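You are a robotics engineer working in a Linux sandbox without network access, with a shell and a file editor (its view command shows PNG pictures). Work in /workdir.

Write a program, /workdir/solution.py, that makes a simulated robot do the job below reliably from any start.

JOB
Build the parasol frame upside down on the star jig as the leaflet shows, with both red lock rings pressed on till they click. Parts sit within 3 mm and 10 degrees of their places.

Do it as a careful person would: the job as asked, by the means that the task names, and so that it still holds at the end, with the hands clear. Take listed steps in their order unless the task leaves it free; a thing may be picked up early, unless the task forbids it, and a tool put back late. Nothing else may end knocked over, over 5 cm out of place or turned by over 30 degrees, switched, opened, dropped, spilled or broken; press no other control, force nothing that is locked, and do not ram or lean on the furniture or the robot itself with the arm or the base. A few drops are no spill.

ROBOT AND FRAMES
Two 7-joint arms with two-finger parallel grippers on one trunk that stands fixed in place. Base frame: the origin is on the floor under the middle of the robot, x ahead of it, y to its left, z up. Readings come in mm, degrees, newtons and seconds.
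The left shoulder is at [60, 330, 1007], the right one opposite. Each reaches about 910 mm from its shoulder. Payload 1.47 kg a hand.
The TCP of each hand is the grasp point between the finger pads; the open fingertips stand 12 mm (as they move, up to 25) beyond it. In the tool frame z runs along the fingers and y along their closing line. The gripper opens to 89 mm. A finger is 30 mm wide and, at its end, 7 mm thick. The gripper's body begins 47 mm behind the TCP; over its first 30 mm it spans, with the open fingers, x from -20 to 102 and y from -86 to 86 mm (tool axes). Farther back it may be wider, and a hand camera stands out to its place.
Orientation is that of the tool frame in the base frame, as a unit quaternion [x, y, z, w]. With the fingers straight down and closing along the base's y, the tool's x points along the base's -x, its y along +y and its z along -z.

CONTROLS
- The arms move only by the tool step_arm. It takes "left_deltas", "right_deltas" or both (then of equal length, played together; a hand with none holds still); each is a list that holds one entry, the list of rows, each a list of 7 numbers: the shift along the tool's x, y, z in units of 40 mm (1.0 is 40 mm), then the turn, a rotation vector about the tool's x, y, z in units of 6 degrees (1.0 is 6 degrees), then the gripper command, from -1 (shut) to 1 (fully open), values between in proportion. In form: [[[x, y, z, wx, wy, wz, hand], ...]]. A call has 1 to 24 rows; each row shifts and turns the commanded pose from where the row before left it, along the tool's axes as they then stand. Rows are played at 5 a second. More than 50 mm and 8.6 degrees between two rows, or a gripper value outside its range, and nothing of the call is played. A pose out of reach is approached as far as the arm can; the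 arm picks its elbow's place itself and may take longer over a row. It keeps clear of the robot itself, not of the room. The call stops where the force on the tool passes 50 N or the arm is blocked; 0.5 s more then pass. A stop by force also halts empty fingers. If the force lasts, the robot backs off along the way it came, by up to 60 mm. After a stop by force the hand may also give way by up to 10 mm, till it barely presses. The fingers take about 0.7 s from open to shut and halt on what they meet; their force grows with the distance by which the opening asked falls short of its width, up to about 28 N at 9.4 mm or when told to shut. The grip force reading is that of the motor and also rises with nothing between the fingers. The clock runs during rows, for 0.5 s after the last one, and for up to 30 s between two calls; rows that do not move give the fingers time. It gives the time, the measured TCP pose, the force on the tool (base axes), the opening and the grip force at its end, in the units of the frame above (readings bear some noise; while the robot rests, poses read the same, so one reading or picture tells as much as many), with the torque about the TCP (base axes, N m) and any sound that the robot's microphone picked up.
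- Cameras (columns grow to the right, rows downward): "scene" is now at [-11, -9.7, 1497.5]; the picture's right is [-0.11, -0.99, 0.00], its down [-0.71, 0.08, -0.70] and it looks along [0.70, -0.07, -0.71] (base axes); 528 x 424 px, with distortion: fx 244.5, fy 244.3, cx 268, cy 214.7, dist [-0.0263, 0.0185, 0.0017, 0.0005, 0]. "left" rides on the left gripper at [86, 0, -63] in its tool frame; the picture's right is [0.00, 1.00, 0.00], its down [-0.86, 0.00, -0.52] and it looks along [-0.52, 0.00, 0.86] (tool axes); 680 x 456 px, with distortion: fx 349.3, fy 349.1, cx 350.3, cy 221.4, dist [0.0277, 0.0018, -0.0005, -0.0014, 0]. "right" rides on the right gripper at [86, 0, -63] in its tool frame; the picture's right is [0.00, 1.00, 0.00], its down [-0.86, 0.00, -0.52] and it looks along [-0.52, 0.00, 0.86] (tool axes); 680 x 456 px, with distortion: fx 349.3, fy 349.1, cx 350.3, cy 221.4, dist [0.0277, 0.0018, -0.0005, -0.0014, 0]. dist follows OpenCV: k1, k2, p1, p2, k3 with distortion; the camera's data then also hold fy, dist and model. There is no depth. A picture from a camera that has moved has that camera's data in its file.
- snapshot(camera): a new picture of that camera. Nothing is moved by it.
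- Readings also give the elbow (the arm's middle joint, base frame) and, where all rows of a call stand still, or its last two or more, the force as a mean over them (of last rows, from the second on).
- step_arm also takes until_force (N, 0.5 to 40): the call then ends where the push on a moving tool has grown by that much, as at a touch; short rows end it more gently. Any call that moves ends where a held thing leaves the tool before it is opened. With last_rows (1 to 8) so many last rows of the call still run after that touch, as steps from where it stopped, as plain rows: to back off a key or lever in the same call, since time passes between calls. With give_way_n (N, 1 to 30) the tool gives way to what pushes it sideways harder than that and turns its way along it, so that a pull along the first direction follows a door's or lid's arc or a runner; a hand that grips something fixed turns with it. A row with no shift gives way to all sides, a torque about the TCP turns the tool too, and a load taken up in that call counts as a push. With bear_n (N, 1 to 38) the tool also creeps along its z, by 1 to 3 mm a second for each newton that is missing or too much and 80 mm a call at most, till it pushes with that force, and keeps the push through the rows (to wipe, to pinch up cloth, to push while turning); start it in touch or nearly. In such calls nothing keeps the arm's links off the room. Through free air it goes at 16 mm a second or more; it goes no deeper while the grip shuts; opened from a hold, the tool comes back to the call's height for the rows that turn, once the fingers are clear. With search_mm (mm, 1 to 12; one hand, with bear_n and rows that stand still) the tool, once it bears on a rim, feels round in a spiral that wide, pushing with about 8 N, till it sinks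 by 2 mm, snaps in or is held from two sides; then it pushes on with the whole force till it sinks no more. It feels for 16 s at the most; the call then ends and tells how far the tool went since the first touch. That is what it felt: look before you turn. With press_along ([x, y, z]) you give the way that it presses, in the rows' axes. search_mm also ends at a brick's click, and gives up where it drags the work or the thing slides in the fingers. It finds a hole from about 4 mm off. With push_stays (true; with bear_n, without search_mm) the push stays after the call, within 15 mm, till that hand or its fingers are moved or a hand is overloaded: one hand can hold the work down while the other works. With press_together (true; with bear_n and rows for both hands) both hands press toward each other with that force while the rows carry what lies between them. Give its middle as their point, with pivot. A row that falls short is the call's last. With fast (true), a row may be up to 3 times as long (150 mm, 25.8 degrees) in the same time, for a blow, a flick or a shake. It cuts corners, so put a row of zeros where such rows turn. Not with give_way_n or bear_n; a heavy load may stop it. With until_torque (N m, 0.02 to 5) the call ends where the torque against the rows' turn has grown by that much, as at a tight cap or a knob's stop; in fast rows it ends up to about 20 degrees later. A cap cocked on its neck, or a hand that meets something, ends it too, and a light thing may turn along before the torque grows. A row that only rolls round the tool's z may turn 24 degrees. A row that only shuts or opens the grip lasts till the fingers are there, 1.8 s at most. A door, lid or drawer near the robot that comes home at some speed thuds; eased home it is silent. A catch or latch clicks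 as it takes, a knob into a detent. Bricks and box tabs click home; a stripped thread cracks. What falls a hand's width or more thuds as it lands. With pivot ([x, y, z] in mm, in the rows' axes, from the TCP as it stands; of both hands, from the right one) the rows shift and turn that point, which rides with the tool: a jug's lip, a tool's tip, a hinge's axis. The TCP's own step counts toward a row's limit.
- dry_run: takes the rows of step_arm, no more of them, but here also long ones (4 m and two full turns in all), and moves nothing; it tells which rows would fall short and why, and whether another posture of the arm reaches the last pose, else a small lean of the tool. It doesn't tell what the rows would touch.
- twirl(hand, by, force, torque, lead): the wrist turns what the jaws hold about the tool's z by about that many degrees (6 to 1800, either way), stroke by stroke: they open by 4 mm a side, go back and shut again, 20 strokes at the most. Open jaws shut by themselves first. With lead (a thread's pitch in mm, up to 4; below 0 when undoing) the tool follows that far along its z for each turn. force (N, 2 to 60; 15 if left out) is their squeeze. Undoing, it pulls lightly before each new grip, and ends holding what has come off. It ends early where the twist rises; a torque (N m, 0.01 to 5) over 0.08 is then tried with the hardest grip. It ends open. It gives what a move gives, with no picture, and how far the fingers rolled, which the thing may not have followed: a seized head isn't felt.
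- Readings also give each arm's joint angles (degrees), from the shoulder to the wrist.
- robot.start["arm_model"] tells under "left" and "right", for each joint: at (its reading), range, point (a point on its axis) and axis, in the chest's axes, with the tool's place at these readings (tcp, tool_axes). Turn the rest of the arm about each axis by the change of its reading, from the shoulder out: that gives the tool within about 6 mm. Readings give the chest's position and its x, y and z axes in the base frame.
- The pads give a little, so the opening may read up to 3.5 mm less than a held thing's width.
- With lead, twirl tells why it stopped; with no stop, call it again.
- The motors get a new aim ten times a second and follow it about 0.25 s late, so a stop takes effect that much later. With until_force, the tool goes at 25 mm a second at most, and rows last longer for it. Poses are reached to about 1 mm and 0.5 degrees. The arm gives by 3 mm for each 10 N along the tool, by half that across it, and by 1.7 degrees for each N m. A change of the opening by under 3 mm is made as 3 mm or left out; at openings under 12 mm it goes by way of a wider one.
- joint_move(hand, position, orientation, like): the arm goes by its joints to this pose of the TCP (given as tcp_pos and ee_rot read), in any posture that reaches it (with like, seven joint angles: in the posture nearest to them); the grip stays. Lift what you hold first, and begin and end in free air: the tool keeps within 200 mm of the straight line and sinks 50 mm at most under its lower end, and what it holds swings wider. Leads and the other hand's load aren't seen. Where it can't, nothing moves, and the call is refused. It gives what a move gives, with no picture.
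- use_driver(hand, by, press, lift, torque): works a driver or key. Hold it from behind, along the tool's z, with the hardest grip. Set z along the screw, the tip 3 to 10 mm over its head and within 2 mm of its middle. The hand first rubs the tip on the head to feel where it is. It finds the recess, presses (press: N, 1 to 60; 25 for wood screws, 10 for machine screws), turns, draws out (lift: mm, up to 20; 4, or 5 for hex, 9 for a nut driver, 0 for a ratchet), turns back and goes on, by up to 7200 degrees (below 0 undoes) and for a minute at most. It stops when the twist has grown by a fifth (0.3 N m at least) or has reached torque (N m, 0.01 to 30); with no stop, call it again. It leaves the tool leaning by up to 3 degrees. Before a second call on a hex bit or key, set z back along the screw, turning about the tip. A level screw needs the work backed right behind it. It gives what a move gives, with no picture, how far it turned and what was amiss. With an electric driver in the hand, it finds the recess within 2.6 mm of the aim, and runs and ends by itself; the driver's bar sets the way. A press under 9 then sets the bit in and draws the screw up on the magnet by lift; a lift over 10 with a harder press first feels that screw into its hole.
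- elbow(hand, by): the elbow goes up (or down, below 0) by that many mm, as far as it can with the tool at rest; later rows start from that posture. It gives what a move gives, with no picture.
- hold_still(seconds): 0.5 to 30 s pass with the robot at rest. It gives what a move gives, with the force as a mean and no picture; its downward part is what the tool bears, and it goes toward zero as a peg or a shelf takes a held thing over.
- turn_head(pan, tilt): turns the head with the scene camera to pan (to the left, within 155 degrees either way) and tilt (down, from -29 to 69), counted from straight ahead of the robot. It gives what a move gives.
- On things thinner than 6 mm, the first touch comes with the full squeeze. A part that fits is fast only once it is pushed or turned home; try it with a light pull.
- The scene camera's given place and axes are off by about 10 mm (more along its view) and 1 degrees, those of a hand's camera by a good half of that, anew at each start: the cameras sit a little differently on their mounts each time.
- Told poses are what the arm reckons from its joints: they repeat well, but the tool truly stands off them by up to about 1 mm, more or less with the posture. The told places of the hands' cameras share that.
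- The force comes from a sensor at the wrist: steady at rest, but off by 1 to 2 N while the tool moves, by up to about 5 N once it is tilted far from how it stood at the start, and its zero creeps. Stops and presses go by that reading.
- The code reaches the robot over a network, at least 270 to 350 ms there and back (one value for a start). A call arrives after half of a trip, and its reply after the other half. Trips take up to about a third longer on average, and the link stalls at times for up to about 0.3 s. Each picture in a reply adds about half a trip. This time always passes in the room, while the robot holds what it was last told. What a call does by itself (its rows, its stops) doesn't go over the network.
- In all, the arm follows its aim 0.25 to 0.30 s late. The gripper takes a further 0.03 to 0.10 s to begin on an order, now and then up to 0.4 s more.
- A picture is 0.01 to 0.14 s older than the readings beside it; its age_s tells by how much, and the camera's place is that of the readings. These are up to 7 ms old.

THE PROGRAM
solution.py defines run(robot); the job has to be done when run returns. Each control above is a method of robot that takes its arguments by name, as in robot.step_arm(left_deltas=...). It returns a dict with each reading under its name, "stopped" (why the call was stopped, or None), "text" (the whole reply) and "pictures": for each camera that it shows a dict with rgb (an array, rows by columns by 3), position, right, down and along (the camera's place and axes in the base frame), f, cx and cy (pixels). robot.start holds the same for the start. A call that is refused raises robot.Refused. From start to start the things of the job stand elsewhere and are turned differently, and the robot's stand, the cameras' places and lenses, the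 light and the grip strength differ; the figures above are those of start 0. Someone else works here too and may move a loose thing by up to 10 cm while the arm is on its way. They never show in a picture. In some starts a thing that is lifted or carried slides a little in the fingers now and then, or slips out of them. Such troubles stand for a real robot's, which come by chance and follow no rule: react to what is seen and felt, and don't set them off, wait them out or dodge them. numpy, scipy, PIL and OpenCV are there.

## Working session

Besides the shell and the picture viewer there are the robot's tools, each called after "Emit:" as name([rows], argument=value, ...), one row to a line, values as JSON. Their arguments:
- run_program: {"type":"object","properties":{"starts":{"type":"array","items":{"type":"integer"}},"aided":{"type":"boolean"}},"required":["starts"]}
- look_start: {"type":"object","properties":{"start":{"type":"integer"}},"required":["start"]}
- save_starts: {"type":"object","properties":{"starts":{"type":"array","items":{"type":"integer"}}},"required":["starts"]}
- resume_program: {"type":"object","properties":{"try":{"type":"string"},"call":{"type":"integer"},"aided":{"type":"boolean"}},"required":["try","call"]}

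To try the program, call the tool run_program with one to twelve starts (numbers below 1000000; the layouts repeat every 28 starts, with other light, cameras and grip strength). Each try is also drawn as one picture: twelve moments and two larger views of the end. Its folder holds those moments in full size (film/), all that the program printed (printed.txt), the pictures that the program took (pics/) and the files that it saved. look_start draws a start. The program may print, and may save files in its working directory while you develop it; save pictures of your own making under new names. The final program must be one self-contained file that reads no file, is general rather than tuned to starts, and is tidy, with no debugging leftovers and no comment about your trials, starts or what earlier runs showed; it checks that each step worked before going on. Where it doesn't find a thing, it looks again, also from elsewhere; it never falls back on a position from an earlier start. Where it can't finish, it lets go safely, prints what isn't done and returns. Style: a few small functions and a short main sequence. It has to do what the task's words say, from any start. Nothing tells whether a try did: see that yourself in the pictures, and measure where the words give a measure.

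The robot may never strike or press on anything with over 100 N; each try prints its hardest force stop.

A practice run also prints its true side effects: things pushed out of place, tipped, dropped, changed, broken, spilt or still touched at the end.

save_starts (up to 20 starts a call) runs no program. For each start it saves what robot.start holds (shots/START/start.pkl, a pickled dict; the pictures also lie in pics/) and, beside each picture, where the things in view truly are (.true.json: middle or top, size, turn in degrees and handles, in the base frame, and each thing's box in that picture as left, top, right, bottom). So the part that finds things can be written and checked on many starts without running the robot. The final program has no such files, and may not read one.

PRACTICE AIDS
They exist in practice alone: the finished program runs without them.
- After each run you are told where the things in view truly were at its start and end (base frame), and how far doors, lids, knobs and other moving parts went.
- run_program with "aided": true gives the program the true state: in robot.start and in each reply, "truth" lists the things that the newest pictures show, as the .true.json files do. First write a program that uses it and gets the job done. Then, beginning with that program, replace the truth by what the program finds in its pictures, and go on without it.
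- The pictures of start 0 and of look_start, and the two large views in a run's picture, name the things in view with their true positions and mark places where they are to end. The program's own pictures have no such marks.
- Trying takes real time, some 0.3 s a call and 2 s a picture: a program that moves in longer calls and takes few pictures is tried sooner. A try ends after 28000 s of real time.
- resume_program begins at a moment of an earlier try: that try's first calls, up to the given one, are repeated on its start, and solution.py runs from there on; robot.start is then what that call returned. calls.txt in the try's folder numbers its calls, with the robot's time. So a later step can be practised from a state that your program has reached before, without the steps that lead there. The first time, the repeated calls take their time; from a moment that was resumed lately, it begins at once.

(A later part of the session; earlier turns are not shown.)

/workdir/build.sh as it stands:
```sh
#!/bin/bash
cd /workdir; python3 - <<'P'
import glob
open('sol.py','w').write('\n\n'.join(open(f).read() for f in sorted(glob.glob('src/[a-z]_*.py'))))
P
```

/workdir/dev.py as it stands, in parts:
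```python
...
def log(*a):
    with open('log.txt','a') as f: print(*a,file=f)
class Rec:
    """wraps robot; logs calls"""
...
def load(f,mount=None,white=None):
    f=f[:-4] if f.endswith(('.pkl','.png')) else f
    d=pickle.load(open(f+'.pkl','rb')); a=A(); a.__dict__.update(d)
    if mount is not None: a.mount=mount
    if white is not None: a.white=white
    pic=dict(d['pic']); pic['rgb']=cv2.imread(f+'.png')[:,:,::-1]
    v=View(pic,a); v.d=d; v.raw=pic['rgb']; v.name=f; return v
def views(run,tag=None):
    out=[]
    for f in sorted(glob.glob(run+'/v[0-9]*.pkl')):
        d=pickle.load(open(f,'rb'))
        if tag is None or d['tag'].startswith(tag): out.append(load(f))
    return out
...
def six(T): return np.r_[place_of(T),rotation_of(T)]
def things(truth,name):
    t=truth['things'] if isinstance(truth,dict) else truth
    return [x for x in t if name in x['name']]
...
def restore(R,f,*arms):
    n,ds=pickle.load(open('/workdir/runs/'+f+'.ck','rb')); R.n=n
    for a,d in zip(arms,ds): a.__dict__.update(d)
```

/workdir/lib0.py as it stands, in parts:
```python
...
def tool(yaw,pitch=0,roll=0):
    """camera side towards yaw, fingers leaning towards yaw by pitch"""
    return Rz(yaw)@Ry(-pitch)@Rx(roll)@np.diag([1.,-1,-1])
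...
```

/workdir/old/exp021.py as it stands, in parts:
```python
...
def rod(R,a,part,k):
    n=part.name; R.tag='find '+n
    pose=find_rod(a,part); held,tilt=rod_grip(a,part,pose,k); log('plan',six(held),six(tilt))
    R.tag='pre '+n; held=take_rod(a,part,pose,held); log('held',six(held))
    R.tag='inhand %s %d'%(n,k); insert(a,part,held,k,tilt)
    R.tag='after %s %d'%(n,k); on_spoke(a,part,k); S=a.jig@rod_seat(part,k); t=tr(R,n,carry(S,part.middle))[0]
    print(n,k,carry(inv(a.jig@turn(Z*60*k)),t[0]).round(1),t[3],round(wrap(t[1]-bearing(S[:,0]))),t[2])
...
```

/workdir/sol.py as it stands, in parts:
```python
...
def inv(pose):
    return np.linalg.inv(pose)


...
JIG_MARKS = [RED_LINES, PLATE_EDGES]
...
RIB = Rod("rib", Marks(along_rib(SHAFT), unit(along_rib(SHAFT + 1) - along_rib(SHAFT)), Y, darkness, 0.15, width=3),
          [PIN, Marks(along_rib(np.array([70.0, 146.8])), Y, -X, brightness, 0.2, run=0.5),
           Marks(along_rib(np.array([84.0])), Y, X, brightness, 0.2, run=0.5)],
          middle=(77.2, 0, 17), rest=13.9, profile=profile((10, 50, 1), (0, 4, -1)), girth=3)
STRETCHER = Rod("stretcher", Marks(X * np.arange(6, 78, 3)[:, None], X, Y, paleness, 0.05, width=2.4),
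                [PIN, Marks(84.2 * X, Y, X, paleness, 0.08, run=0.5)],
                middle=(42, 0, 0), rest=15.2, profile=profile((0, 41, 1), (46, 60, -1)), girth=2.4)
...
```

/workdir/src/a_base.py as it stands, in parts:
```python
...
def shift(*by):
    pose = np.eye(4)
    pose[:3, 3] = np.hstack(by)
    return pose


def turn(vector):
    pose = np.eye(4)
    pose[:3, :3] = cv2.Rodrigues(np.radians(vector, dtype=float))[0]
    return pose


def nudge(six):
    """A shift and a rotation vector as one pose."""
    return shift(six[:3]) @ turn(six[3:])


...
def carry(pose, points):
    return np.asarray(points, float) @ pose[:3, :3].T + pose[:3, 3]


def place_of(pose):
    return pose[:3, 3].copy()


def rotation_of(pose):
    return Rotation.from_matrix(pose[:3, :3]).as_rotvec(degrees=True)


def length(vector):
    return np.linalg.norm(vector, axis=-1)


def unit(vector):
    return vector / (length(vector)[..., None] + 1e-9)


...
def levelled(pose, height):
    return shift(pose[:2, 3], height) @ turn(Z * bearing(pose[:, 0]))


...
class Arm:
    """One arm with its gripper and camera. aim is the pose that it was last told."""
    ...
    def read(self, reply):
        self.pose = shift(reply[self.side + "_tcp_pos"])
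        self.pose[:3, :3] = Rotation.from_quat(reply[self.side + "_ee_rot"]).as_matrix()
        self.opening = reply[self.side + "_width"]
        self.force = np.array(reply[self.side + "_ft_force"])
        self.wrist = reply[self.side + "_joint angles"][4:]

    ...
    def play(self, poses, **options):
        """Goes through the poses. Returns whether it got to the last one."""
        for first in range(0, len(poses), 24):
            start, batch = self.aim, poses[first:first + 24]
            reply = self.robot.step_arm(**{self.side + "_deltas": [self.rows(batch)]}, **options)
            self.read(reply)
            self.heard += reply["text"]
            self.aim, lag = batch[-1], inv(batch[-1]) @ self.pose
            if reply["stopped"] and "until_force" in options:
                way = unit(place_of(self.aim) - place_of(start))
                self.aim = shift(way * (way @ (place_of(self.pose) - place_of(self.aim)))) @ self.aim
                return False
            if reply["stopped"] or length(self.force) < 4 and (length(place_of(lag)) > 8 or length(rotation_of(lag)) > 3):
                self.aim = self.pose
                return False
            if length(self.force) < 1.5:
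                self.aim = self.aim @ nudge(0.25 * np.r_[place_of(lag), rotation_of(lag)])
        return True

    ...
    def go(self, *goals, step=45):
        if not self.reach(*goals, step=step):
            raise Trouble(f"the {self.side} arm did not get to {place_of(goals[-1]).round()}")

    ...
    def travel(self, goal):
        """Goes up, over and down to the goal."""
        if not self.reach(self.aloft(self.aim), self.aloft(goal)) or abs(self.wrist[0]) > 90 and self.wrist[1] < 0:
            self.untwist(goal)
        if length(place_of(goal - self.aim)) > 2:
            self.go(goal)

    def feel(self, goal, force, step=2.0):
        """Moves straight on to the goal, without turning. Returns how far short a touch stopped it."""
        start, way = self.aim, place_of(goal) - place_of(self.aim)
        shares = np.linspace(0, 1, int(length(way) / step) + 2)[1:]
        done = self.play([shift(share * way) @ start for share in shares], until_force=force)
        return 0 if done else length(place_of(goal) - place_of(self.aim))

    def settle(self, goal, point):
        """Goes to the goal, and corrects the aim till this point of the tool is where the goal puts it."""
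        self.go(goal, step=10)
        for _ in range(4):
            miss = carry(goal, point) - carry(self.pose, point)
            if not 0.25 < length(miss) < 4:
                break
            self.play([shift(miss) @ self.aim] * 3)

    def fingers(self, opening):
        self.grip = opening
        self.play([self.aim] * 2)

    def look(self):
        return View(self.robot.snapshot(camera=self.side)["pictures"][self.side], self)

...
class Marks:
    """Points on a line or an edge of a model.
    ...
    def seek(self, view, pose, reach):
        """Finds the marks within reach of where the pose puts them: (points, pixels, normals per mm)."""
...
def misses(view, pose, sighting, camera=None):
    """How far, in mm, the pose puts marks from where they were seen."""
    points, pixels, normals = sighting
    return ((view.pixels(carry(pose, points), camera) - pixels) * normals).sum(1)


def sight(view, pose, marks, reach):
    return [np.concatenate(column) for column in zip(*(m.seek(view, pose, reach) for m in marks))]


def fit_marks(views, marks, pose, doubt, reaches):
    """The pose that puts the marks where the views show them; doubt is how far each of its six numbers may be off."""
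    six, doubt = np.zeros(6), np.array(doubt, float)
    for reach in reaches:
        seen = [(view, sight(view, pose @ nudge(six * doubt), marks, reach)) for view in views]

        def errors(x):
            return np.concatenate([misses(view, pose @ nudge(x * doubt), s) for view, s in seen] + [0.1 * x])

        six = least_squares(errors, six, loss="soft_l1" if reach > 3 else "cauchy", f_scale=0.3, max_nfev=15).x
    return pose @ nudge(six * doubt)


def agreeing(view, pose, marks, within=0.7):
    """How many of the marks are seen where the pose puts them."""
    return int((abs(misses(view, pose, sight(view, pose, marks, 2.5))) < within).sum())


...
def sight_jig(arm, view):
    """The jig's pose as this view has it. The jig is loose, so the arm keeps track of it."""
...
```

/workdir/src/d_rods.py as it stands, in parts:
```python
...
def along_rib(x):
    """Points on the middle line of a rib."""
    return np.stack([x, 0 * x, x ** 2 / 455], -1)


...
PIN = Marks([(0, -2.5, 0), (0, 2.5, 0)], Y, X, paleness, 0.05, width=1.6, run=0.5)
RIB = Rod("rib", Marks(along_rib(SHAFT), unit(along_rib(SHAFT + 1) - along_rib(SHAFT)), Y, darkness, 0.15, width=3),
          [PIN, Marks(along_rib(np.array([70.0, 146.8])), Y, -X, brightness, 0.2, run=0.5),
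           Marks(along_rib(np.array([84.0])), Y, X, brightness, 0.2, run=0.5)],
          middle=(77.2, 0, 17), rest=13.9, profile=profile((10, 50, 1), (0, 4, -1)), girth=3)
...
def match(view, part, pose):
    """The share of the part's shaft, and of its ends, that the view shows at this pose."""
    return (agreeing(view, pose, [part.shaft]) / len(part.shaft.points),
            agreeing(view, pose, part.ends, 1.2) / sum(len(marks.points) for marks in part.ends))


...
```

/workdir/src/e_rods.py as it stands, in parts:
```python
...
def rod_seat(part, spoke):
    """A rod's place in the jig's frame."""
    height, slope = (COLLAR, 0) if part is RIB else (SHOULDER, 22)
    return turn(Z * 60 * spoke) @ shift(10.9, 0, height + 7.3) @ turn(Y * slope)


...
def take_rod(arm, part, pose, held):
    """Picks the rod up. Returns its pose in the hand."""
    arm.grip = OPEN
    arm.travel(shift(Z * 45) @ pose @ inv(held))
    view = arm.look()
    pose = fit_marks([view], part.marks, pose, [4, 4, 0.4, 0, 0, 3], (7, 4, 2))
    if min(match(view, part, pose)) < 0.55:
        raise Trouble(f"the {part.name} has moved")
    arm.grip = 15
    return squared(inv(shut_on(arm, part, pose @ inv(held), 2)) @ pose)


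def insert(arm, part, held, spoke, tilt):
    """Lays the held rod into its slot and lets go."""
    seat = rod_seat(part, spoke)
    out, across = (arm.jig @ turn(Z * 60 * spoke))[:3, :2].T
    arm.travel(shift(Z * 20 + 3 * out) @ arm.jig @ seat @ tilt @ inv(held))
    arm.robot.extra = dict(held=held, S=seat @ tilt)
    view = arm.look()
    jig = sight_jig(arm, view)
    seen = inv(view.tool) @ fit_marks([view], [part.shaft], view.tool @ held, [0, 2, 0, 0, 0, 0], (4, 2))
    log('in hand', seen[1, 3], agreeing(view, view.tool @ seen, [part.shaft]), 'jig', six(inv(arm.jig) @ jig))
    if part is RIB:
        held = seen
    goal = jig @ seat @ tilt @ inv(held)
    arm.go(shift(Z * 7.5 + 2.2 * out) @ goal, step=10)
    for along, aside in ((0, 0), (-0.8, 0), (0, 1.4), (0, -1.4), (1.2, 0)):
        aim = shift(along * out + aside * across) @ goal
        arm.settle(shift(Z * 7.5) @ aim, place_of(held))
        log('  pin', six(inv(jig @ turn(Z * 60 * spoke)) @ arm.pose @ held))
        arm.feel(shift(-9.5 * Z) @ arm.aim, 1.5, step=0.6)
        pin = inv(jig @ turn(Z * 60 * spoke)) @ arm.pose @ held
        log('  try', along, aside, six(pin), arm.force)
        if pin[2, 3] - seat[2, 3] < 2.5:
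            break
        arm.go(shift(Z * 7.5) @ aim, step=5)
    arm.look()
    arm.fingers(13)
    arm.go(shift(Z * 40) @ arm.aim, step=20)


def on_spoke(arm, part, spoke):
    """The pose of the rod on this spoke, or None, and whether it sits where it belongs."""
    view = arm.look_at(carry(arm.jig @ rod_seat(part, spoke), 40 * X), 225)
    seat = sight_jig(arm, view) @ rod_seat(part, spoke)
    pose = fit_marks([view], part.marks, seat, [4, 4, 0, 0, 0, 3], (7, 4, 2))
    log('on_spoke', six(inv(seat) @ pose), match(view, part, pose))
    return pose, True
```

```bash
cd /workdir; grep '^>' runs/022_start6/log.txt
```

```text
> crown 0 [15.33 -0.56 30.96] [15.17 -0.81 30.75] [-0.44 -0.56 -0.3 ] [ 0.09 -0.09  0.02]
> crown [15.31 -0.63 29.93] [15.26 -0.86 29.85] [-0.51 -0.28  0.2 ] [ 0.05 -0.07  0.02]
> crown [15.27 -0.68 28.94] [15.17 -0.81 28.95] [-0.55 -0.15  0.1 ] [ 0.04 -0.08  0.01]
> crown [15.22 -0.73 27.94] [15.11 -0.9  27.95] [-0.32 -0.16  0.2 ] [ 0.04 -0.03  0.02]
> crown [15.19 -0.72 26.87] [15.12 -0.67 26.65] [-0.37 -0.25 -0.1 ] [ 0.05 -0.06  0.02]
> crown [15.19 -0.72 25.86] [15.2  -0.72 25.85] [-0.2  -0.35  0.2 ] [ 0.06 -0.01  0.02]
> crown [15.25 -0.67 24.83] [15.43 -0.51 24.75] [-0.11 -0.4  -0.2 ] [ 0.07 -0.02  0.03]
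> crown [15.25 -0.61 23.81] [15.25 -0.42 23.75] [-0.45  0.03 -0.2 ] [ 0.01 -0.09  0.01]
> crown [15.25 -0.59 22.8 ] [15.29 -0.55 22.75] [-0.37 -0.25 -0.3 ] [ 0.04 -0.07  0.01]
> tube 0 [12.78  0.19 29.26] [12.98  0.27 29.16] [-0.16 -0.48  0.3 ] [ 0.08 -0.02  0.02]
> tube [11.99  0.1  29.16] [11.7  -0.15 28.86] [-0.16 -0.48  0.  ] [ 0.09 -0.02  0.03]
> tube [11.4   0.06 29.09] [11.75 -0.06 28.86] [-0.3  -0.52 -0.1 ] [ 0.09 -0.05  0.03]
> tube [10.7   0.13 29.06] [10.7   0.32 28.97] [-0.56 -0.37  0.  ] [ 0.07 -0.08  0.02]
> tube [ 9.9   0.1  29.02] [ 9.6   0.02 28.87] [-0.13 -0.62  0.  ] [ 0.11 -0.02  0.03]
> tube [ 9.3   0.08 28.96] [ 9.6   0.02 28.77] [ 0.01 -0.58  0.1 ] [ 0.08 -0.    0.03]
> tube [ 8.61  0.21 28.99] [ 8.65  0.58 29.08] [ 0.02 -0.36 -0.1 ] [ 0.07 -0.    0.02]
> tube [ 7.75  0.24 28.97] [ 7.25  0.35 28.89] [-0.36 -0.02 -0.2 ] [ 0.01 -0.05  0.01]
> tube [ 7.1   0.27 28.95] [ 7.25  0.35 28.89] [-0.26  0.15 -0.2 ] [ 0.01 -0.05  0.01]
> down 0 [10.63 -0.29 28.74] [10.59 -0.13 29.17] [-0.15 -0.26 -0.2 ] [ 0.06 -0.02  0.01]
> down [10.59 -0.3  27.8 ] [10.49 -0.3  27.97] [-0.15 -0.26 -0.3 ] [ 0.04 -0.03  0.03]
> down [10.53 -0.34 26.81] [10.38 -0.47 26.87] [-0.13 -0.62 -0.1 ] [ 0.1  -0.03  0.03]
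> down [10.51 -0.3  25.88] [10.44 -0.16 26.07] [-0.3  -0.52 -0.2 ] [ 0.07 -0.05  0.02]
> down [10.48 -0.26 24.93] [10.44 -0.16 25.07] [-0.45 -0.78 -0.4 ] [ 0.12 -0.08  0.03]
> down [10.48 -0.22 23.96] [10.48 -0.08 24.07] [-0.29 -0.3  -0.3 ] [ 0.07 -0.    0.02]
> down [10.39 -0.25 23.13] [10.14 -0.33 23.61] [-0.6  -0.23  0.2 ] [ 0.07  0.08 -0.  ]
> down [10.24 -0.19 22.01] [ 9.8  -0.04 21.67] [-0.83 -0.44  0.2 ] [0.07 0.03 0.03]
> down [10.23 -0.2  21.01] [ 9.83 -0.34 21.44] [-2.7   0.52  0.31] [0.13 0.08 0.01]
> pull 0 [14.2   0.12 23.16] [10.19  0.15 22.44] [-5.07  0.62 -0.08] [0.13 0.26 0.06]
> pull [14.9   0.11 23.15] [10.34  0.15 22.53] [-6.67  0.86  0.23] [0.11 0.29 0.07]
> pull [15.6   0.11 23.15] [10.15 -0.   22.32] [-7.87  2.36  0.64] [0.12 0.36 0.07]
> crown 0 [15.32  0.71 30.87] [14.9   0.68 30.51] [-0.8  -0.6   0.31] [ 0.1  -0.12  0.02]
> crown [15.26  0.67 29.76] [15.09  0.58 29.41] [-0.7  -0.6   0.31] [ 0.1  -0.11  0.02]
> crown [15.16  0.75 28.72] [14.89  0.97 28.61] [-0.8  -0.6   0.21] [ 0.03 -0.1  -0.  ]
> crown [15.15  0.75 27.72] [14.8   0.67 27.63] [-1.09 -1.    1.11] [ 0.02 -0.13 -0.01]
> crown [15.14  0.75 26.72] [15.5   0.47 27.13] [-2.09 -1.9   1.72] [ 0.04 -0.14 -0.03]
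> crown [15.13  0.75 25.72] [16.38  0.17 25.92] [-0.59 -2.9   0.91] [-0.01 -0.15 -0.08]
> crown [15.12  0.75 24.72] [15.35  0.37 24.51] [-0.01 -1.7  -0.5 ] [ 0.06 -0.06 -0.03]
> crown [15.11  0.74 23.72] [15.21  0.42 24.17] [-0.6  -3.    0.51] [ 0.06 -0.12 -0.05]
> crown [15.19  0.6  22.5 ] [15.45  0.17 21.83] [ 0.7  -1.3  -0.01] [ 0.06 -0.09 -0.03]
> tube 0 [13.2   0.19 29.05] [13.28  0.07 28.82] [-0.5 -0.5  0.1] [ 0.07 -0.07  0.02]
> tube [12.42  0.14 28.98] [12.18 -0.02 28.73] [-0.6  -0.4  -0.19] [ 0.06 -0.11  0.01]
> tube [11.83  0.1  28.92] [12.18 -0.02 28.73] [-0.6  -0.3  -0.09] [ 0.06 -0.1   0.01]
> tube [11.17  0.12 28.9 ] [11.28  0.18 28.83] [-0.4 -0.5  0.1] [ 0.08 -0.07  0.02]
> tube [10.45  0.11 28.82] [10.38  0.08 28.54] [-1.1  -0.5   0.11] [ 0.08 -0.16  0.01]
> tube [ 9.93  0.08 28.78] [10.48 -0.02 28.64] [-1.   -0.4   0.01] [ 0.06 -0.15  0.02]
> tube [ 9.22  0.08 28.78] [ 9.18  0.08 28.75] [-1.   -0.4   0.01] [ 0.07 -0.15  0.02]
> tube [ 8.46  0.08 29.05] [ 8.29  0.08 29.86] [-1.   -0.3  -0.09] [ 0.06 -0.16  0.02]
> tube [ 7.72  0.05 29.24] [ 7.59 -0.02 29.77] [-0.1 -0.6  0.1] [ 0.08 -0.12  0.04]
> down 0 [11.06 -0.19 28.68] [11.34  0.25 28.32] [-0.3 -0.5 -0.2] [ 0.08 -0.06  0.02]
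> down [11.12 -0.05 27.61] [11.33  0.35 27.42] [-0.7  -0.1   0.21] [ 0.01 -0.11  0.01]
> down [11.09  0.1  26.52] [11.02  0.55 26.22] [-0.9  -0.3   0.21] [ 0.05 -0.14  0.01]
> down [11.11  0.16 25.47] [11.21  0.35 25.32] [-0.8  -0.5   0.21] [ 0.07 -0.12  0.02]
> down [11.1   0.2  24.48] [11.11  0.35 24.52] [-0.5 -0.5  0.2] [ 0.07 -0.07  0.01]
> down [11.08  0.21 23.52] [11.04  0.25 23.65] [-1.2  -0.2   0.51] [ 0.04 -0.06  0.02]
> down [11.07  0.21 22.52] [10.48  0.4  23.09] [-1.19 -0.1   1.31] [0.04 0.03 0.02]
> down [11.06  0.21 21.52] [10.47  0.3  22.59] [-0.89 -0.1   1.41] [0.03 0.09 0.02]
> down [11.06  0.21 20.52] [10.64  0.44 21.78] [-2.09 -0.2   1.12] [0.03 0.1  0.01]
> down [11.05  0.21 19.52] [10.75  0.44 19.09] [-1.9  -0.5   0.32] [ 0.06 -0.01  0.03]
> down [11.04  0.21 18.52] [10.82  0.34 18.97] [-2.79  0.    1.12] [0.03 0.08 0.01]
> pull 0 [11.29  0.2  21.43] [10.85 -0.73 22.47] [-3.5   0.    0.43] [ 0.08  0.03 -0.03]
> pull [11.99  0.2  21.42] [10.87 -0.63 21.89] [-3.6   0.1   0.33] [ 0.06 -0.   -0.03]
> pull [12.69  0.2  21.42] [11.01 -0.08 21.93] [-4.9  -0.29  0.14] [0.05 0.05 0.01]
> pull [13.39  0.2  21.41] [11.11  0.02 22.23] [-6.31 -0.39 -0.74] [0.03 0.03 0.03]
```

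```bash
cd /workdir && cat > t_err.py <<'EOF'
from dev import *
for run in sys.argv[1:]:
  for name,part,C in (('rib',RIB,(76.2,0,26.0)),('stretcher',STRETCHER,(42,0,0))):
    V=[v for v in views('runs/'+run,'inhand '+name)]
    seen=set()
    for v in V:
        if v.d['tag'] in seen: continue
        seen.add(v.d['tag']); k=int(v.d['tag'].split()[-1])
        jig=fit_marks([v],JIG_MARKS,v.d['jig'],[4,4,2,.3,.3,1],(9,4,2)); F=jig@turn(Z*60*k)
        P=v.tool@v.d['extra']['held']; c=carry(P,C)
        t=min(things(v.d['truth'],name),key=lambda t:length(np.array(t['centre'])-c)); j=things(v.d['truth'],'jig')[0]
        er=(c-t['centre'])@F[:3,:3]; ej=(carry(jig,Z*21)-[*j['centre'][:2],766.8])@F[:3,:3]
        e0=(carry(v.d['jig'],Z*21)-[*j['centre'][:2],766.8])@F[:3,:3]
        print(run,name,k,'rod err',er.round(1),'jig err',ej.round(1),'prior',e0.round(1),'rel',(er-ej).round(1),'tilt',rotation_of(inv(levelled(F,0))@F).round(2),t['tilt'],rotation_of(inv(F)@P)[1].round(1))
EOF
python t_err.py 021_start6 021_start25 019_start6 019_start25
```

```text
021_start6 rib 0 rod err [-1.3  0.3 -0.9] jig err [-1.1  1.2 -0.6] prior [-0.1  1.6 -0.8] rel [-0.2 -0.8 -0.3] tilt [ 0.03 -0.27  0.  ] 2 -1.8
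021_start6 rib 1 rod err [-1.5  1.9 -0.5] jig err [-0.1  1.3 -0.3] prior [ 0.6  1.6 -0.8] rel [-1.4  0.6 -0.2] tilt [ 0.02 -0.44  0.  ] 2 -1.6
021_start6 rib 2 rod err [ 0.9  1.1 -0.5] jig err [ 1.2  0.5 -0.5] prior [ 1.6  0.2 -0.8] rel [-0.3  0.6 -0. ] tilt [-0.06 -0.68 -0.  ] 2 -1.4
021_start6 rib 3 rod err [ 1.7 -0.5 -0.4] jig err [ 1.1 -0.7 -0.3] prior [ 0.3 -1.  -0.8] rel [ 0.6  0.3 -0.1] tilt [-0.31 -0.56 -0.  ] 2 -1.3
021_start6 rib 4 rod err [-0.2 -1.3 -0.6] jig err [-0.4 -0.9 -0.4] prior [-1.3 -1.2 -0.8] rel [ 0.2 -0.5 -0.3] tilt [-0.37 -0.44 -0.  ] 2 -1.6
021_start6 rib 5 rod err [-1.5 -1.1 -1.5] jig err [-1.3  0.  -0.6] prior [-1.8  0.5 -0.8] rel [-0.3 -1.1 -0.8] tilt [-0.22 -0.27 -0.  ] 2 -1.6
021_start6 stretcher 0 rod err [-0.6 -0.4 -0.6] jig err [-0.1 -0.1  0.4] prior [0.  0.2 0.4] rel [-0.5 -0.3 -0.9] tilt [ 0.01 -0.02  0.  ] 20 20.1
021_start6 stretcher 1 rod err [-0.5 -0.4 -0.1] jig err [ 0.1 -0.2  0.6] prior [0.1 0.2 0.4] rel [-0.6 -0.1 -0.7] tilt [-0.01 -0.02 -0.  ] 20 20.3
021_start6 stretcher 2 rod err [-1.  -0.   0.1] jig err [-0.3 -0.4  0.7] prior [0.  0.2 0.4] rel [-0.7  0.4 -0.6] tilt [ 0.01 -0.01  0.  ] 20 20.1
021_start6 stretcher 3 rod err [-0.   0.3  0.5] jig err [-0.3 -0.3  0.7] prior [-0.2 -0.   0.4] rel [ 0.2  0.7 -0.2] tilt [ 0.02 -0.06  0.  ] 20 19.9
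021_start6 stretcher 4 rod err [-0.4  0.1 -0.1] jig err [-0.3 -0.   0.5] prior [-0.5 -0.   0.4] rel [-0.2  0.1 -0.6] tilt [ 0.  -0.1  0. ] 20 20.0
021_start6 stretcher 5 rod err [-0.3 -0.3  0.1] jig err [-0.1 -0.1  0.6] prior [-0.4  0.2  0.4] rel [-0.2 -0.2 -0.6] tilt [ 0.01 -0.06  0.  ] 20 20.1
021_start25 rib 0 rod err [-0.8  1.6 -1.6] jig err [-0.3  0.8  0.4] prior [ 0.5  1.  -0.2] rel [-0.5  0.8 -2. ] tilt [ 0.02 -0.45  0.  ] 3 -1.6
021_start25 rib 1 rod err [-0.8  0.   0.1] jig err [1.  0.5 0.6] prior [ 0.7  0.5 -0.2] rel [-1.8 -0.5 -0.5] tilt [-0.06 -0.5  -0.  ] 2 -1.4
021_start25 rib 2 rod err [-1.4  0.  -0.5] jig err [ 0.9 -0.6 -0.2] prior [ 0.8 -0.7 -0.2] rel [-2.4  0.6 -0.3] tilt [-0.06 -0.6  -0.  ] 2 -1.4
021_start25 rib 3 rod err [-1.6 -0.7  1.7] jig err [ 0.2 -0.8  0.1] prior [-0.4 -1.1 -0.2] rel [-1.8  0.1  1.7] tilt [-0.27 -0.5  -0.  ] 5 -1.3
021_start25 rib 4 rod err [-2.1  0.8  0.1] jig err [-0.6 -0.2  0.2] prior [-1.2 -0.5 -0.2] rel [-1.5  1.  -0. ] tilt [-0.28 -0.53 -0.  ] 2 -1.2
019_start6 rib 0 rod err [-1.5 -0.6 -1.1] jig err [-0.8  0.6  0.2] prior [ 0.4  1.4 -1.2] rel [-0.7 -1.2 -1.3] tilt [-0.    0.01  0.  ] 2 -1.6
019_start6 rib 1 rod err [-1.5  0.8 -1.3] jig err [-0.1  1.1  0.1] prior [-0.3  1.1 -1.2] rel [-1.4 -0.3 -1.4] tilt [ 0.09 -0.09  0.  ] 2 -1.4
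019_start6 rib 2 rod err [-0.3  1.7  1.3] jig err [0.6 0.7 1.2] prior [ 0.6  0.9 -1.2] rel [-0.9  1.   0.1] tilt [ 0.11 -0.21  0.  ] 3 -1.4
019_start6 rib 3 rod err [ 0.4  0.9 -0.5] jig err [ 1.  -0.2  0.5] prior [ 0.7  0.3 -1.2] rel [-0.6  1.  -1. ] tilt [-0.07 -0.3  -0.  ] 2 -1.2
019_start6 rib 4 rod err [ 0.3 -0.9 -1.3] jig err [ 0.4 -0.6  0.3] prior [ 0.  -0.5 -1.2] rel [-0.  -0.3 -1.6] tilt [-0.27 -0.34 -0.  ] 5 -1.0
019_start6 rib 5 rod err [-1.1 -0.3 -1.2] jig err [-0.5 -0.1  0.1] prior [-0.4 -0.4 -1.2] rel [-0.6 -0.1 -1.3] tilt [-0.23 -0.13 -0.  ] 2 -1.5
019_start25 rib 0 rod err [ 0.   0.9 -0.3] jig err [0.  0.7 0.7] prior [ 0.2  1.2 -0.1] rel [ 0.   0.2 -0.9] tilt [-0.01 -0.26 -0.  ] 3 -1.3
019_start25 rib 1 rod err [-0.8 -0.1  0.2] jig err [1.2 0.1 0.6] prior [ 0.8  0.5 -0.1] rel [-2.  -0.2 -0.4] tilt [ 0.03 -0.23  0.  ] 2 -1.3
019_start25 rib 2 rod err [-0.9  0.2  0.1] jig err [ 1.2 -1.  -0.1] prior [ 0.9 -0.4 -0.1] rel [-2.   1.1  0.2] tilt [ 0.01 -0.3   0.  ] 2 -1.2
019_start25 rib 3 rod err [-2.  -0.5  0.1] jig err [ 0.3 -1.1  0.1] prior [-0.4 -1.2 -0.1] rel [-2.3  0.5  0. ] tilt [-0.14 -0.2  -0.  ] 1 -1.3
019_start25 rib 4 rod err [ 0.1  0.9 -5.3] jig err [-0.7 -0.4  0.4] prior [-1.6 -0.3 -0.1] rel [ 0.8  1.3 -5.7] tilt [-0.29 -0.34 -0.  ] 4 -1.3
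019_start25 rib 5 rod err [-1.6  0.4  0.6] jig err [-1.   0.4  0.5] prior [-1.2  0.9 -0.1] rel [-0.6 -0.   0.1] tilt [-0.19 -0.2  -0.  ] 2 -1.5
```

```bash
cd /workdir && cat > t_tri.py <<'EOF'
from dev import *
run='runs/021_start6'
V=[v for v in views(run) if v.d['tag'].startswith(('after','cal','inhand stretcher','inhand runner','inhand ring')) and v.d['call']>196 and v.d['jig'] is not None]
V=[v for v in V if v.d['tag'].startswith('after')]+[v for v in views(run,'inhand stretcher')[::2]]
ims=[]
for v in V:
    jig=fit_marks([v],JIG_MARKS,v.d['jig'],[4,4,2,.3,.3,1],(9,4,2)); v.jig=jig
    print(v.d['tag'],v.side,agreeing(v,jig,JIG_MARKS),six(inv(v.d['jig'])@jig))
cam=[v for v in views(run,'cal') if v.side=='right']; m=V[-1].d['mount']; w=V[-1].d['white']
for c in cam:
    v=load(c.name,m,w); v.jig=fit_marks([v],JIG_MARKS,V[2].d['jig'],[4,4,2,.3,.3,1],(9,4,2)); V.append(v); print('cal',agreeing(v,v.jig,JIG_MARKS),six(inv(V[2].d['jig'])@v.jig))
for name,p,sgn,reach in (('cap start',(146,0,46.5),-1,4),('cap end',(153.5,0,51),1,4),('pocket out top',(83.7,0,23.5),1,3)):
    M=Marks([p],Y,sgn*X,brightness,.12,run=.5)
    for k in range(6):
        S=[]
        for v in V:
            P=v.jig@turn(Z*60*k)@shift(10,0,21.3); s=M.seek(v,P,reach)
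            if len(s[0]): S.append((v,P,s))
        f=least_squares(lambda x:np.concatenate([misses(v,P@shift(x[0],0,x[1]),s) for v,P,s in S]),[0,0],loss='cauchy',f_scale=.3)
        print(name,k,len(S),(np.array(p)[::2]+f.x).round(2),np.median(abs(f.fun)).round(2))
EOF
python t_tri.py
```

```text
Traceback (most recent call last):
  File "/workdir/t_tri.py", line 8, in <module>
    print(v.d['tag'],v.side,agreeing(v,jig,JIG_MARKS),six(inv(v.d['jig'])@jig))
                     ^^^^^^
AttributeError: 'View' object has no attribute 'side'. Did you mean: 'hide'?
```

```bash
cd /workdir && sed -i "s/v\.side/v.d['side']/g" t_tri.py && python t_tri.py
```

```text
after rib 5 left 131 [-0.2   0.65 -0.07  0.17  0.27 -0.1 ]
after ring left 162 [ 0.66 -0.19  0.41  0.14  0.33 -0.09]
after runner right 142 [-0.09  0.08 -0.13  0.03  0.18 -0.03]
after stretcher 0 right 132 [-0.09  0.24 -0.42  0.03  0.01  0.02]
after stretcher 1 right 149 [-0.39 -0.02 -0.08  0.04  0.04 -0.03]
after stretcher 2 right 148 [-0.28  0.03 -0.21  0.03  0.18 -0.01]
after stretcher 3 right 143 [-0.05  0.09 -0.33  0.    0.24 -0.02]
after stretcher 4 right 145 [-0.13  0.26 -0.05 -0.12  0.16 -0.01]
after stretcher 5 right 149 [-0.05  0.35 -0.41 -0.07  0.06  0.01]
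after ring right 141 [ 0.3  -0.3  -0.05  0.03  0.21  0.07]
inhand stretcher 0 right 110 [-0.09 -0.29 -0.03  0.01 -0.02 -0.05]
inhand stretcher 1 right 104 [ 0.39 -0.18  0.19  0.01 -0.02  0.03]
inhand stretcher 2 right 105 [ 0.65  0.06  0.26 -0.    0.02 -0.01]
inhand stretcher 3 right 103 [ 0.02  0.3   0.33 -0.02  0.06  0.04]
inhand stretcher 4 right 108 [-0.09 -0.23  0.11 -0.09  0.04 -0.  ]
inhand stretcher 5 right 117 [-0.1  -0.4   0.23 -0.05 -0.04  0.  ]
cal 187 [ 0.03 -0.06  0.17 -0.04  0.07 -0.04]
cal 167 [-0.02 -0.    0.05 -0.02  0.11 -0.02]
cal 175 [-0.08 -0.27 -0.15  0.12  0.03 -0.09]
cal 187 [-0.04  0.05  0.12  0.05  0.08 -0.09]
cap start 0 7 [147.82  45.98] 0.22
cap start 1 9 [146.18  47.79] 0.18
cap start 2 8 [145.78  48.73] 0.16
cap start 3 4 [147.49  47.64] 0.2
cap start 4 5 [145.55  48.86] 0.05
cap start 5 10 [145.31  48.35] 0.12
cap end 0 7 [153.94  49.47] 0.3
cap end 1 9 [152.26  51.3 ] 0.1
cap end 2 8 [152.88  51.26] 0.16
cap end 3 2 [154.41  50.64] 0.0
cap end 4 5 [152.77  51.46] 0.23
cap end 5 8 [152.31  50.9 ] 0.09
pocket out top 0 17 [83.   23.44] 0.17
pocket out top 1 17 [83.22 23.39] 0.12
pocket out top 2 14 [83.64 23.75] 0.17
pocket out top 3 16 [83.86 23.56] 0.15
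pocket out top 4 16 [83.46 23.59] 0.17
pocket out top 5 18 [82.9  23.35] 0.14
```

```bash
cd /workdir && python - <<'EOF'
p='src/a_base.py'; s=open(p).read()
s=s.replace('''            start, batch = self.aim, poses[first:first + 24]
''','''            batch = poses[first:first + 24]
''')
s=s.replace('''            if reply["stopped"] and "until_force" in options:
                way = unit(place_of(self.aim) - place_of(start))
                self.aim = shift(way * (way @ (place_of(self.pose) - place_of(self.aim)))) @ self.aim
                return False
''','')
s=s.replace('''        for _ in range(4):
            miss = carry(goal, point) - carry(self.pose, point)
            if not 0.25 < length(miss) < 4:
                break''','''        for _ in range(2):
            miss = (carry(goal, point) - carry(self.pose, point)) * [1, 1, 0]
            if not 0.35 < length(miss) < 2.5:
                break''')
s=s.replace('''def fit_marks(views, marks, pose, doubt, reaches):
    """The pose that puts the marks where the views show them; doubt is how far each of its six numbers may be off."""
    six, doubt = np.zeros(6), np.array(doubt, float)
    for reach in reaches:
        seen = [(view, sight(view, pose @ nudge(six * doubt), marks, reach)) for view in views]

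        def errors(x):
            return np.concatenate([misses(view, pose @ nudge(x * doubt), s) for view, s in seen] + [0.1 * x])

        six = least_squares(errors, six, loss="soft_l1" if reach > 3 else "cauchy", f_scale=0.3, max_nfev=15).x
    return pose @ nudge(six * doubt)
''','''def fit_marks(views, marks, pose, doubt, reaches, pivot=0 * Z):
    """The pose that puts the marks where the views show them; doubt is how far it may be off, along and about its axes."""
    def moved(six):
        return pose @ shift(pivot) @ nudge(six * doubt) @ shift(-pivot)

    def errors(six):
        return np.concatenate([misses(view, moved(six), sighting) for view, sighting in seen] + [0.1 * six])

    six = np.zeros(6)
    for reach in reaches:
        seen = [(view, sight(view, moved(six), marks, reach)) for view in views]
        six = least_squares(errors, six, loss="soft_l1" if reach > 3 else "cauchy", f_scale=0.3, max_nfev=15).x
    return moved(six)
''')
open(p,'w').write(s)
p='src/d_rods.py'; s=open(p).read()
s=s.replace('''          [PIN, Marks(along_rib(np.array([70.0, 146.8])), Y, -X, brightness, 0.2, run=0.5),
           Marks(along_rib(np.array([84.0])), Y, X, brightness, 0.2, run=0.5)],''','''          [PIN, Marks([(146, -0.4, 47.5), (146, 0.4, 47.5)], Y, -X, brightness, 0.15, run=0.5)],''')
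open(p,'w').write(s)
p='src/e_rods.py'; s=open(p).read()
s=s.replace("[4, 4, 0.4, 0, 0, 3], (7, 4, 2))\n    if min(match(view, part, pose)) < 0.55:","[4, 4, 0, 0, 0, 3], (7, 4, 2))\n    if min(match(view, part, pose)) < 0.3:")
a=s.index('def insert'); b=s.index('def on_spoke')
s=s[:a]+'''def rod_in_hand(view, part, held):
    """Where the held rod sits, by the view: it may be off centre, or have turned between the pads."""
    pads = carry(inv(held), 15 * Z)
    return inv(view.tool) @ fit_marks([view], part.marks, view.tool @ held, [0, 1, 0, 0, 3, 0], (7, 4, 2), pads)


def insert(arm, part, held, spoke, tilt):
    """Lays the held rod's pin into its slot, tries it with a light pull, and lets go."""
    seat = rod_seat(part, spoke) @ tilt
    out, across = (arm.jig @ turn(Z * 60 * spoke))[:3, :2].T
    for aside in (0, 1.3, -1.3):
        arm.travel(shift(Z * 21 + 2 * out) @ arm.jig @ seat @ inv(held))
        arm.robot.extra = dict(held=held, S=seat)
        view = arm.look()
        jig, seen = sight_jig(arm, view), rod_in_hand(view, part, held)
        F = jig @ turn(Z * 60 * spoke)
        log('in hand', six(inv(held) @ seen), match(view, part, view.tool @ seen))
        if part is RIB:
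            held = seen
        goal, pin = shift(aside * across) @ jig @ seat @ inv(held), place_of(held)
        arm.go(shift(Z * 21 + 1 * out) @ goal, step=10)
        short = arm.feel(shift(-11 * out) @ arm.aim, 3, step=0.5)
        log('  post', short, carry(inv(F) @ arm.pose, pin), arm.force @ F[:3, :3])
        goal = shift(out * (out @ (carry(arm.pose, pin) - carry(goal, pin)) + (4.1 if part is RIB else 2.7))) @ goal
        arm.go(shift(Z * 21) @ goal, step=10)
        arm.settle(shift(Z * 7.5) @ goal, pin)
        log('  pin ', carry(inv(F) @ arm.pose, pin), arm.force @ F[:3, :3])
        short = arm.feel(shift(-9.5 * Z) @ arm.aim, 5, step=1.5)
        log('  down', short, carry(inv(F) @ arm.pose, pin), arm.force @ F[:3, :3])
        seated = arm.aim
        caught = arm.feel(shift(5 * out) @ seated, 3, step=0.5)
        log('  pull', caught, carry(inv(F) @ arm.pose, pin), arm.force @ F[:3, :3])
        arm.go(seated, step=5)
        if caught:
            break
    arm.fingers(13)
    arm.go(shift(Z * 40) @ arm.aim, step=20)


'''+s[b:]
open(p,'w').write(s)
EOF
./build.sh; cat t_rod.py; python -c "
from dev import *
for run in ('runs/021_start25','runs/021_start6'):
 for n,part in (('rib',RIB),('stretcher',STRETCHER)):
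  for v in views(run,'inhand '+n)[::2]:
    h=v.d['extra']['held']; s=rod_in_hand(v,part,h); print(v.d['tag'],six(inv(h)@s),match(v,part,v.tool@s))
"
cat > solution.py <<'EOF'
import sys; sys.path.insert(0,'/workdir')
from dev import *
exec(open('/workdir/old/exp021.py').read().split('def run')[0])
def run(robot):
    R=Rec(robot); L,Rt=Arm(R,'left'),Arm(R,'right'); restore(R,'021_start6/notch',L,Rt)
    for k in range(4): rod(R,L,RIB,k)
EOF
```

```text
from dev import *
import sys
for part,name,off,side in ((RIB,'rib',-76.5,'left'),(STRETCHER,'stretcher',-42,'right')):
  E=[]
  for r in sorted(glob.glob('runs/011_start*'))+['runs/010_start23','runs/010_start27']:
    for v in views(r,sys.argv[1]):
        if v.d['side']!=side: continue
        t0=time.time(); n=len(spot_rods(v,part,745.8+part.rest)); P=find_rods(v,part,745.8+part.rest); dt=time.time()-t0
        tr=[shift(t['centre'][:2],745.8+part.rest)@turn(Z*t['yaw'])@shift(off*X) for t in things(v.d['truth'],name)]
        e=[]
        for p in P:
            d=min((six(inv(T@shift(-off*X))@p@shift(-off*X)) for T in tr),key=lambda d:length(d[:2])); e.append(d[[0,1,5]])
        E+=e
        print(r[5:],name,n,len(P),len(tr),'%.1fs'%dt,np.mean(e,0) if e else '',np.std(e,0) if e else '',np.min([match(v,part,p) for p in P],0) if P else '')
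  print(np.median(E,0),np.std(E,0))
inhand rib 0 [-0.05  0.48  0.18 -0.    0.1  -0.  ] (0.16, 0.5)
inhand rib 1 [-0.57  1.    2.5   0.    1.39  0.  ] (0.12, 0.5)
inhand rib 2 [-1.07  0.72  5.03 -0.    2.79  0.  ] (0.12, 0.5)
inhand rib 3 [ 1.27  0.19 -4.83 -0.   -2.69 -0.  ] (0.08, 0.5)
inhand rib 4 [-0.88 -0.04  3.82  0.    2.13 -0.  ] (0.16, 0.5)
inhand rib 0 [-0.3   0.35  1.32 -0.    0.73  0.  ] (0.12, 0.5)
inhand rib 1 [-0.46 -0.06  2.   -0.    1.11  0.  ] (0.12, 0.5)
inhand rib 2 [-0.11  0.01  0.45 -0.    0.25  0.  ] (0.12, 0.5)
inhand rib 3 [ 0.28  0.3  -1.11 -0.   -0.62  0.  ] (0.12, 0.5)
inhand rib 4 [ 0.27  0.93 -1.14 -0.   -0.64 -0.  ] (0.12, 0.5)
inhand rib 5 [-0.53  0.9   2.35 -0.    1.3  -0.  ] (0.12, 0.5)
inhand stretcher 0 [-0.51 -0.48  5.11  0.    6.28 -0.  ] (0.125, 0.3333333333333333)
inhand stretcher 1 [-0.31 -0.54  2.15 -0.    2.6  -0.  ] (0.125, 0.3333333333333333)
inhand stretcher 2 [-0.09 -0.51  0.6  -0.    0.74  0.  ] (0.125, 0.3333333333333333)
inhand stretcher 3 [-0.55 -0.72 10.74  0.   13.26 -0.  ] (0.125, 0.3333333333333333)
inhand stretcher 4 [-0.43 -0.22  5.94 -0.    7.2  -0.  ] (0.125, 0.3333333333333333)
inhand stretcher 5 [ 0.34 -0.38 -2.16 -0.   -2.6   0.  ] (0.125, 0.3333333333333333)
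```

Emit:
resume_program(try="021_start6", call=43, aided=true)

```text
start 6: the program ran to its end; ended at 407 s after 140 calls; force stops 0; side effects: none; picture: runs/023_start6/film.png
truly, at the start (base frame, mm): star jig middle [515.0, -15.0, 797.0], turned -90.0 degrees; wide notch middle [351.0, 327.0, 752.0], turned 131.0 degrees; wide runner middle [610.0, -281.0, 762.0], turned 48.0 degrees; curved rib middle [526.0, 357.0, 785.0], turned -5.0 degrees; silver stretcher middle [496.0, -232.0, 761.0], turned -6.0 degrees; curved rib middle [524.0, 331.0, 785.0], turned -5.0 degrees; silver stretcher middle [493.0, -258.0, 761.0], turned -6.0 degrees; curved rib middle [521.0, 305.0, 785.0], turned -5.0 degrees; silver stretcher middle [491.0, -283.0, 761.0], turned -6.0 degrees; curved rib middle [519.0, 279.0, 785.0], turned -5.0 degrees; silver stretcher middle [488.0, -309.0, 761.0], turned -6.0 degrees; curved rib middle [516.0, 253.0, 785.0], turned -5.0 degrees; silver stretcher middle [485.0, -335.0, 761.0], turned -6.0 degrees; curved rib middle [514.0, 227.0, 785.0], turned -5.0 degrees; silver stretcher middle [483.0, -361.0, 761.0], turned -6.0 degrees; red lock ring middle [392.0, 264.0, 753.0], turned -95.0 degrees
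truly, at the end (base frame, mm): star jig middle [515.0, -15.0, 797.0], turned -90.0 degrees; wide notch middle [515.0, -15.0, 770.0], turned -150.0 degrees; wide runner middle [610.0, -281.0, 762.0], turned 48.0 degrees; silver stretcher middle [496.0, -232.0, 761.0], turned -6.0 degrees; curved rib middle [523.0, 333.0, 785.0], turned -5.0 degrees; silver stretcher middle [493.0, -258.0, 761.0], turned -6.0 degrees; curved rib middle [441.0, -58.0, 793.0], turned -150.0 degrees; silver stretcher middle [491.0, -283.0, 761.0], turned -6.0 degrees; curved rib middle [588.0, 28.0, 792.0], turned 30.0 degrees; silver stretcher middle [488.0, -309.0, 761.0], turned -6.0 degrees; curved rib middle [441.0, 29.0, 795.0], turned 151.0 degrees; silver stretcher middle [485.0, -335.0, 761.0], turned -6.0 degrees; curved rib middle [515.0, 70.0, 792.0], turned 90.0 degrees; silver stretcher middle [483.0, -361.0, 761.0], turned -6.0 degrees; red lock ring middle [391.0, 265.0, 753.0], turned -95.0 degrees; red lock ring middle [418.0, -241.0, 753.0], turned -177.0 degrees
rib 0 [87.5 -1.5 48. ] [766.0, 820.0] 0 0
rib 1 [85.4 -2.1 47. ] [765.0, 820.0] 0 0
rib 2 [84.6 -1.1 50. ] [765.0, 825.0] 1 2
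rib 3 [85.1  1.4 48. ] [765.0, 820.0] 0 0
```

```bash
cd /workdir; grep -vE '^#|^plan|^held' runs/023_start6/log.txt; python t_err.py 023_start6; python t_rod.py find 2>&1 | tail -30
```

```text
in hand [ 0.01  0.39 -0.05 -0.   -0.03  0.  ] (0.12, 0.5)
  post 5.710840162149575 [ 6.95  0.47 41.76] [ 0.78 -0.45 -0.4 ]
  pin  [10.67  0.13 29.09] [-0.25 -0.43  0.  ]
  down 0 [10.73  0.3  20.09] [-0.15 -0.26  0.2 ]
  pull 4.197014414730992 [11.36  0.07 20.06] [-1.45 -0.31 -0.29]
on_spoke [ 0.96 -0.31  0.   -0.   -0.    0.24] (1.0, 1.0)
in hand [ 1.41  0.21 -5.29 -0.   -2.96 -0.  ] (0.08, 0.5)
  post 6.800216779035783 [ 8.04 -0.02 42.51] [ 0.7 -0.3 -0.3]
  pin  [11.78 -0.14 29.03] [-0.3 -0.3 -0.2]
  down 0 [11.96 -0.24 19.85] [-0.2 -0.2  0. ]
  pull 4.610945260125174 [12.4   0.15 20.2 ] [-1.4   0.4  -0.09]
on_spoke [-1.05 -1.45  0.   -0.   -0.    0.68] (0.8, 0.5)
in hand [ 0.99  0.01 -3.77  0.   -2.12  0.  ] (0.12, 0.5)
  post 7.818803573462647 [ 8.83 -0.01 41.94] [ 0.4   0.11 -0.1 ]
  pin  [13.29  0.27 29.08] [-0.49  0.06  0.61]
  down 0 [13.28  0.11 19.17] [-0.68  0.18  0.21]
  pull 0 [17.93 -0.09 19.97] [-0.96 -0.1   1.51]
in hand [ 0.13  0.02 -0.54  0.   -0.3  -0.  ] (0.08, 0.5)
  post 7.826438183472027 [ 8.84  1.23 42.58] [-0.09 -0.05  0.1 ]
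  pin  [13.15  2.16 28.25] [-0.6   0.23  0.11]
  down 0 [12.87  1.68 18.77] [-0.41  0.11  0.3 ]
  pull 0 [16.9   1.6  19.26] [-0.95 -1.36 -0.09]
in hand [  3.08   0.12 -10.36  -0.    -5.87   0.  ] (0.04, 0.5)
  post 9.308454176641082 [10.45 -1.49 41.78] [ 0.01  0.58 -0.3 ]
  pin  [14.28 -0.93 28.34] [-0.27  0.07  0.1 ]
  down 0 [13.67 -0.66 19.15] [-0.12  2.01  0.1 ]
  pull 0 [19.1  -0.62 19.99] [-2.2   2.42  0.32]
on_spoke [ 1.06 -1.64  0.   -0.   -0.    0.79] (1.0, 0.75)
in hand [ 0.76  0.03 -2.9  -0.   -1.63 -0.  ] (0.12, 0.5)
  post 6.992098987806552 [ 8.39 -0.5  42.36] [1.02 0.56 0.19]
  pin  [12.1  -0.19 28.88] [-0.23  0.6  -0.09]
  down 0 [12.06 -0.06 19.68] [ 0.    0.81 -0.2 ]
  pull 0 [17.76  0.35 20.77] [-0.33  0.19  1.6 ]
in hand [-0.38  0.35  1.59 -0.    0.89  0.  ] (0.12, 0.5)
  post 7.2935704689705005 [ 8.49  1.55 41.94] [ 1.08  0.88 -0.41]
  pin  [13.    1.02 28.89] [0.19 0.93 0.1 ]
  down 0 [12.11 -0.3  19.73] [ 0.18 -0.1   0.8 ]
  pull 2.214130903481965 [15.07 -0.19 21.77] [ 0.  -0.   0.5]
on_spoke [ 0.11  0.23  0.   -0.   -0.   -0.08] (0.88, 1.0)
023_start6 rib 0 rod err [-1.   0.6 -1.3] jig err [-1.   0.9 -0.6] prior [-0.1  1.6 -0.8] rel [ 0.  -0.3 -0.7] tilt [ 0.04 -0.26  0.  ] 2 -1.9
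023_start6 rib 1 rod err [0.8 0.7 0.1] jig err [ 0.   1.5 -0.5] prior [ 0.6  1.5 -0.8] rel [ 0.8 -0.8  0.5] tilt [ 0.04 -0.39  0.  ] 3 -1.6
023_start6 rib 2 rod err [ 1.8  0.3 -1.3] jig err [ 1.1  0.6 -0.5] prior [ 1.3  0.1 -0.8] rel [ 0.7 -0.3 -0.8] tilt [-0.07 -0.64 -0.  ] 2 -1.3
023_start6 rib 3 rod err [ 1.6  0.1 -0.5] jig err [ 1.  -0.5 -0.2] prior [ 0.8 -1.2 -0.8] rel [ 0.6  0.7 -0.3] tilt [-0.29 -0.56 -0.  ] 2 -1.4
numpy/_core/fromnumeric.py:3860: RuntimeWarning: Mean of empty slice.
  return _methods._mean(a, axis=axis, dtype=dtype,
numpy/_core/_methods.py:144: RuntimeWarning: invalid value encountered in scalar divide
  ret = ret.dtype.type(ret / rcount)
numpy/_core/_methods.py:222: RuntimeWarning: Degrees of freedom <= 0 for slice
  ret = _var(a, axis=axis, dtype=dtype, out=out, ddof=ddof,
numpy/_core/_methods.py:180: RuntimeWarning: invalid value encountered in divide
  arrmean = um.true_divide(arrmean, div, out=arrmean,
numpy/_core/_methods.py:214: RuntimeWarning: invalid value encountered in scalar divide
  ret = ret.dtype.type(ret / rcount)
nan nan
nan nan
```

```bash
cd /workdir && python -c "
from dev import *
print([(v.d['tag'],v.d['side']) for v in views('runs/011_start10')])"; python t_rod.py over 2>&1 | tail -30
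```

```text
[('over', 'left'), ('cal', 'left'), ('cal', 'left'), ('cal', 'left'), ('cal', 'left'), ('zone', 'left'), ('near0 notch', 'left'), ('near1 notch', 'left'), ('near0 ring', 'left'), ('near1 ring', 'left'), ('rack', 'left'), ('cal', 'right'), ('cal', 'right'), ('cal', 'right'), ('cal', 'right'), ('zone', 'right'), ('near0 runner', 'right'), ('near1 runner', 'right'), ('near0 ring', 'right'), ('near1 ring', 'right'), ('rack', 'right')]
numpy/_core/fromnumeric.py:3860: RuntimeWarning: Mean of empty slice.
  return _methods._mean(a, axis=axis, dtype=dtype,
numpy/_core/_methods.py:144: RuntimeWarning: invalid value encountered in scalar divide
  ret = ret.dtype.type(ret / rcount)
numpy/_core/_methods.py:222: RuntimeWarning: Degrees of freedom <= 0 for slice
  ret = _var(a, axis=axis, dtype=dtype, out=out, ddof=ddof,
numpy/_core/_methods.py:180: RuntimeWarning: invalid value encountered in divide
  arrmean = um.true_divide(arrmean, div, out=arrmean,
numpy/_core/_methods.py:214: RuntimeWarning: invalid value encountered in scalar divide
  ret = ret.dtype.type(ret / rcount)
011_start10 rib 11 0 6 1.4s   
011_start13 rib 6 0 6 1.2s   
011_start15 rib 0 0 6 0.7s   
011_start16 rib 9 4 6 1.3s [-0.75 -1.43 -0.84] [0.56 0.33 0.08] [0.84 0.75]
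011_start18 rib 8 0 6 1.2s   
011_start19 rib 1 0 6 0.7s   
011_start2 rib 4 0 6 1.0s   
011_start24 rib 0 0 6 0.7s   
011_start6 rib 2 0 6 0.9s   
011_start8 rib 5 0 6 1.0s   
010_start23 rib 6 0 6 1.1s   
010_start27 rib 2 0 6 0.9s   
[-0.57 -1.35 -0.8 ] [0.56 0.33 0.08]
nan nan
```

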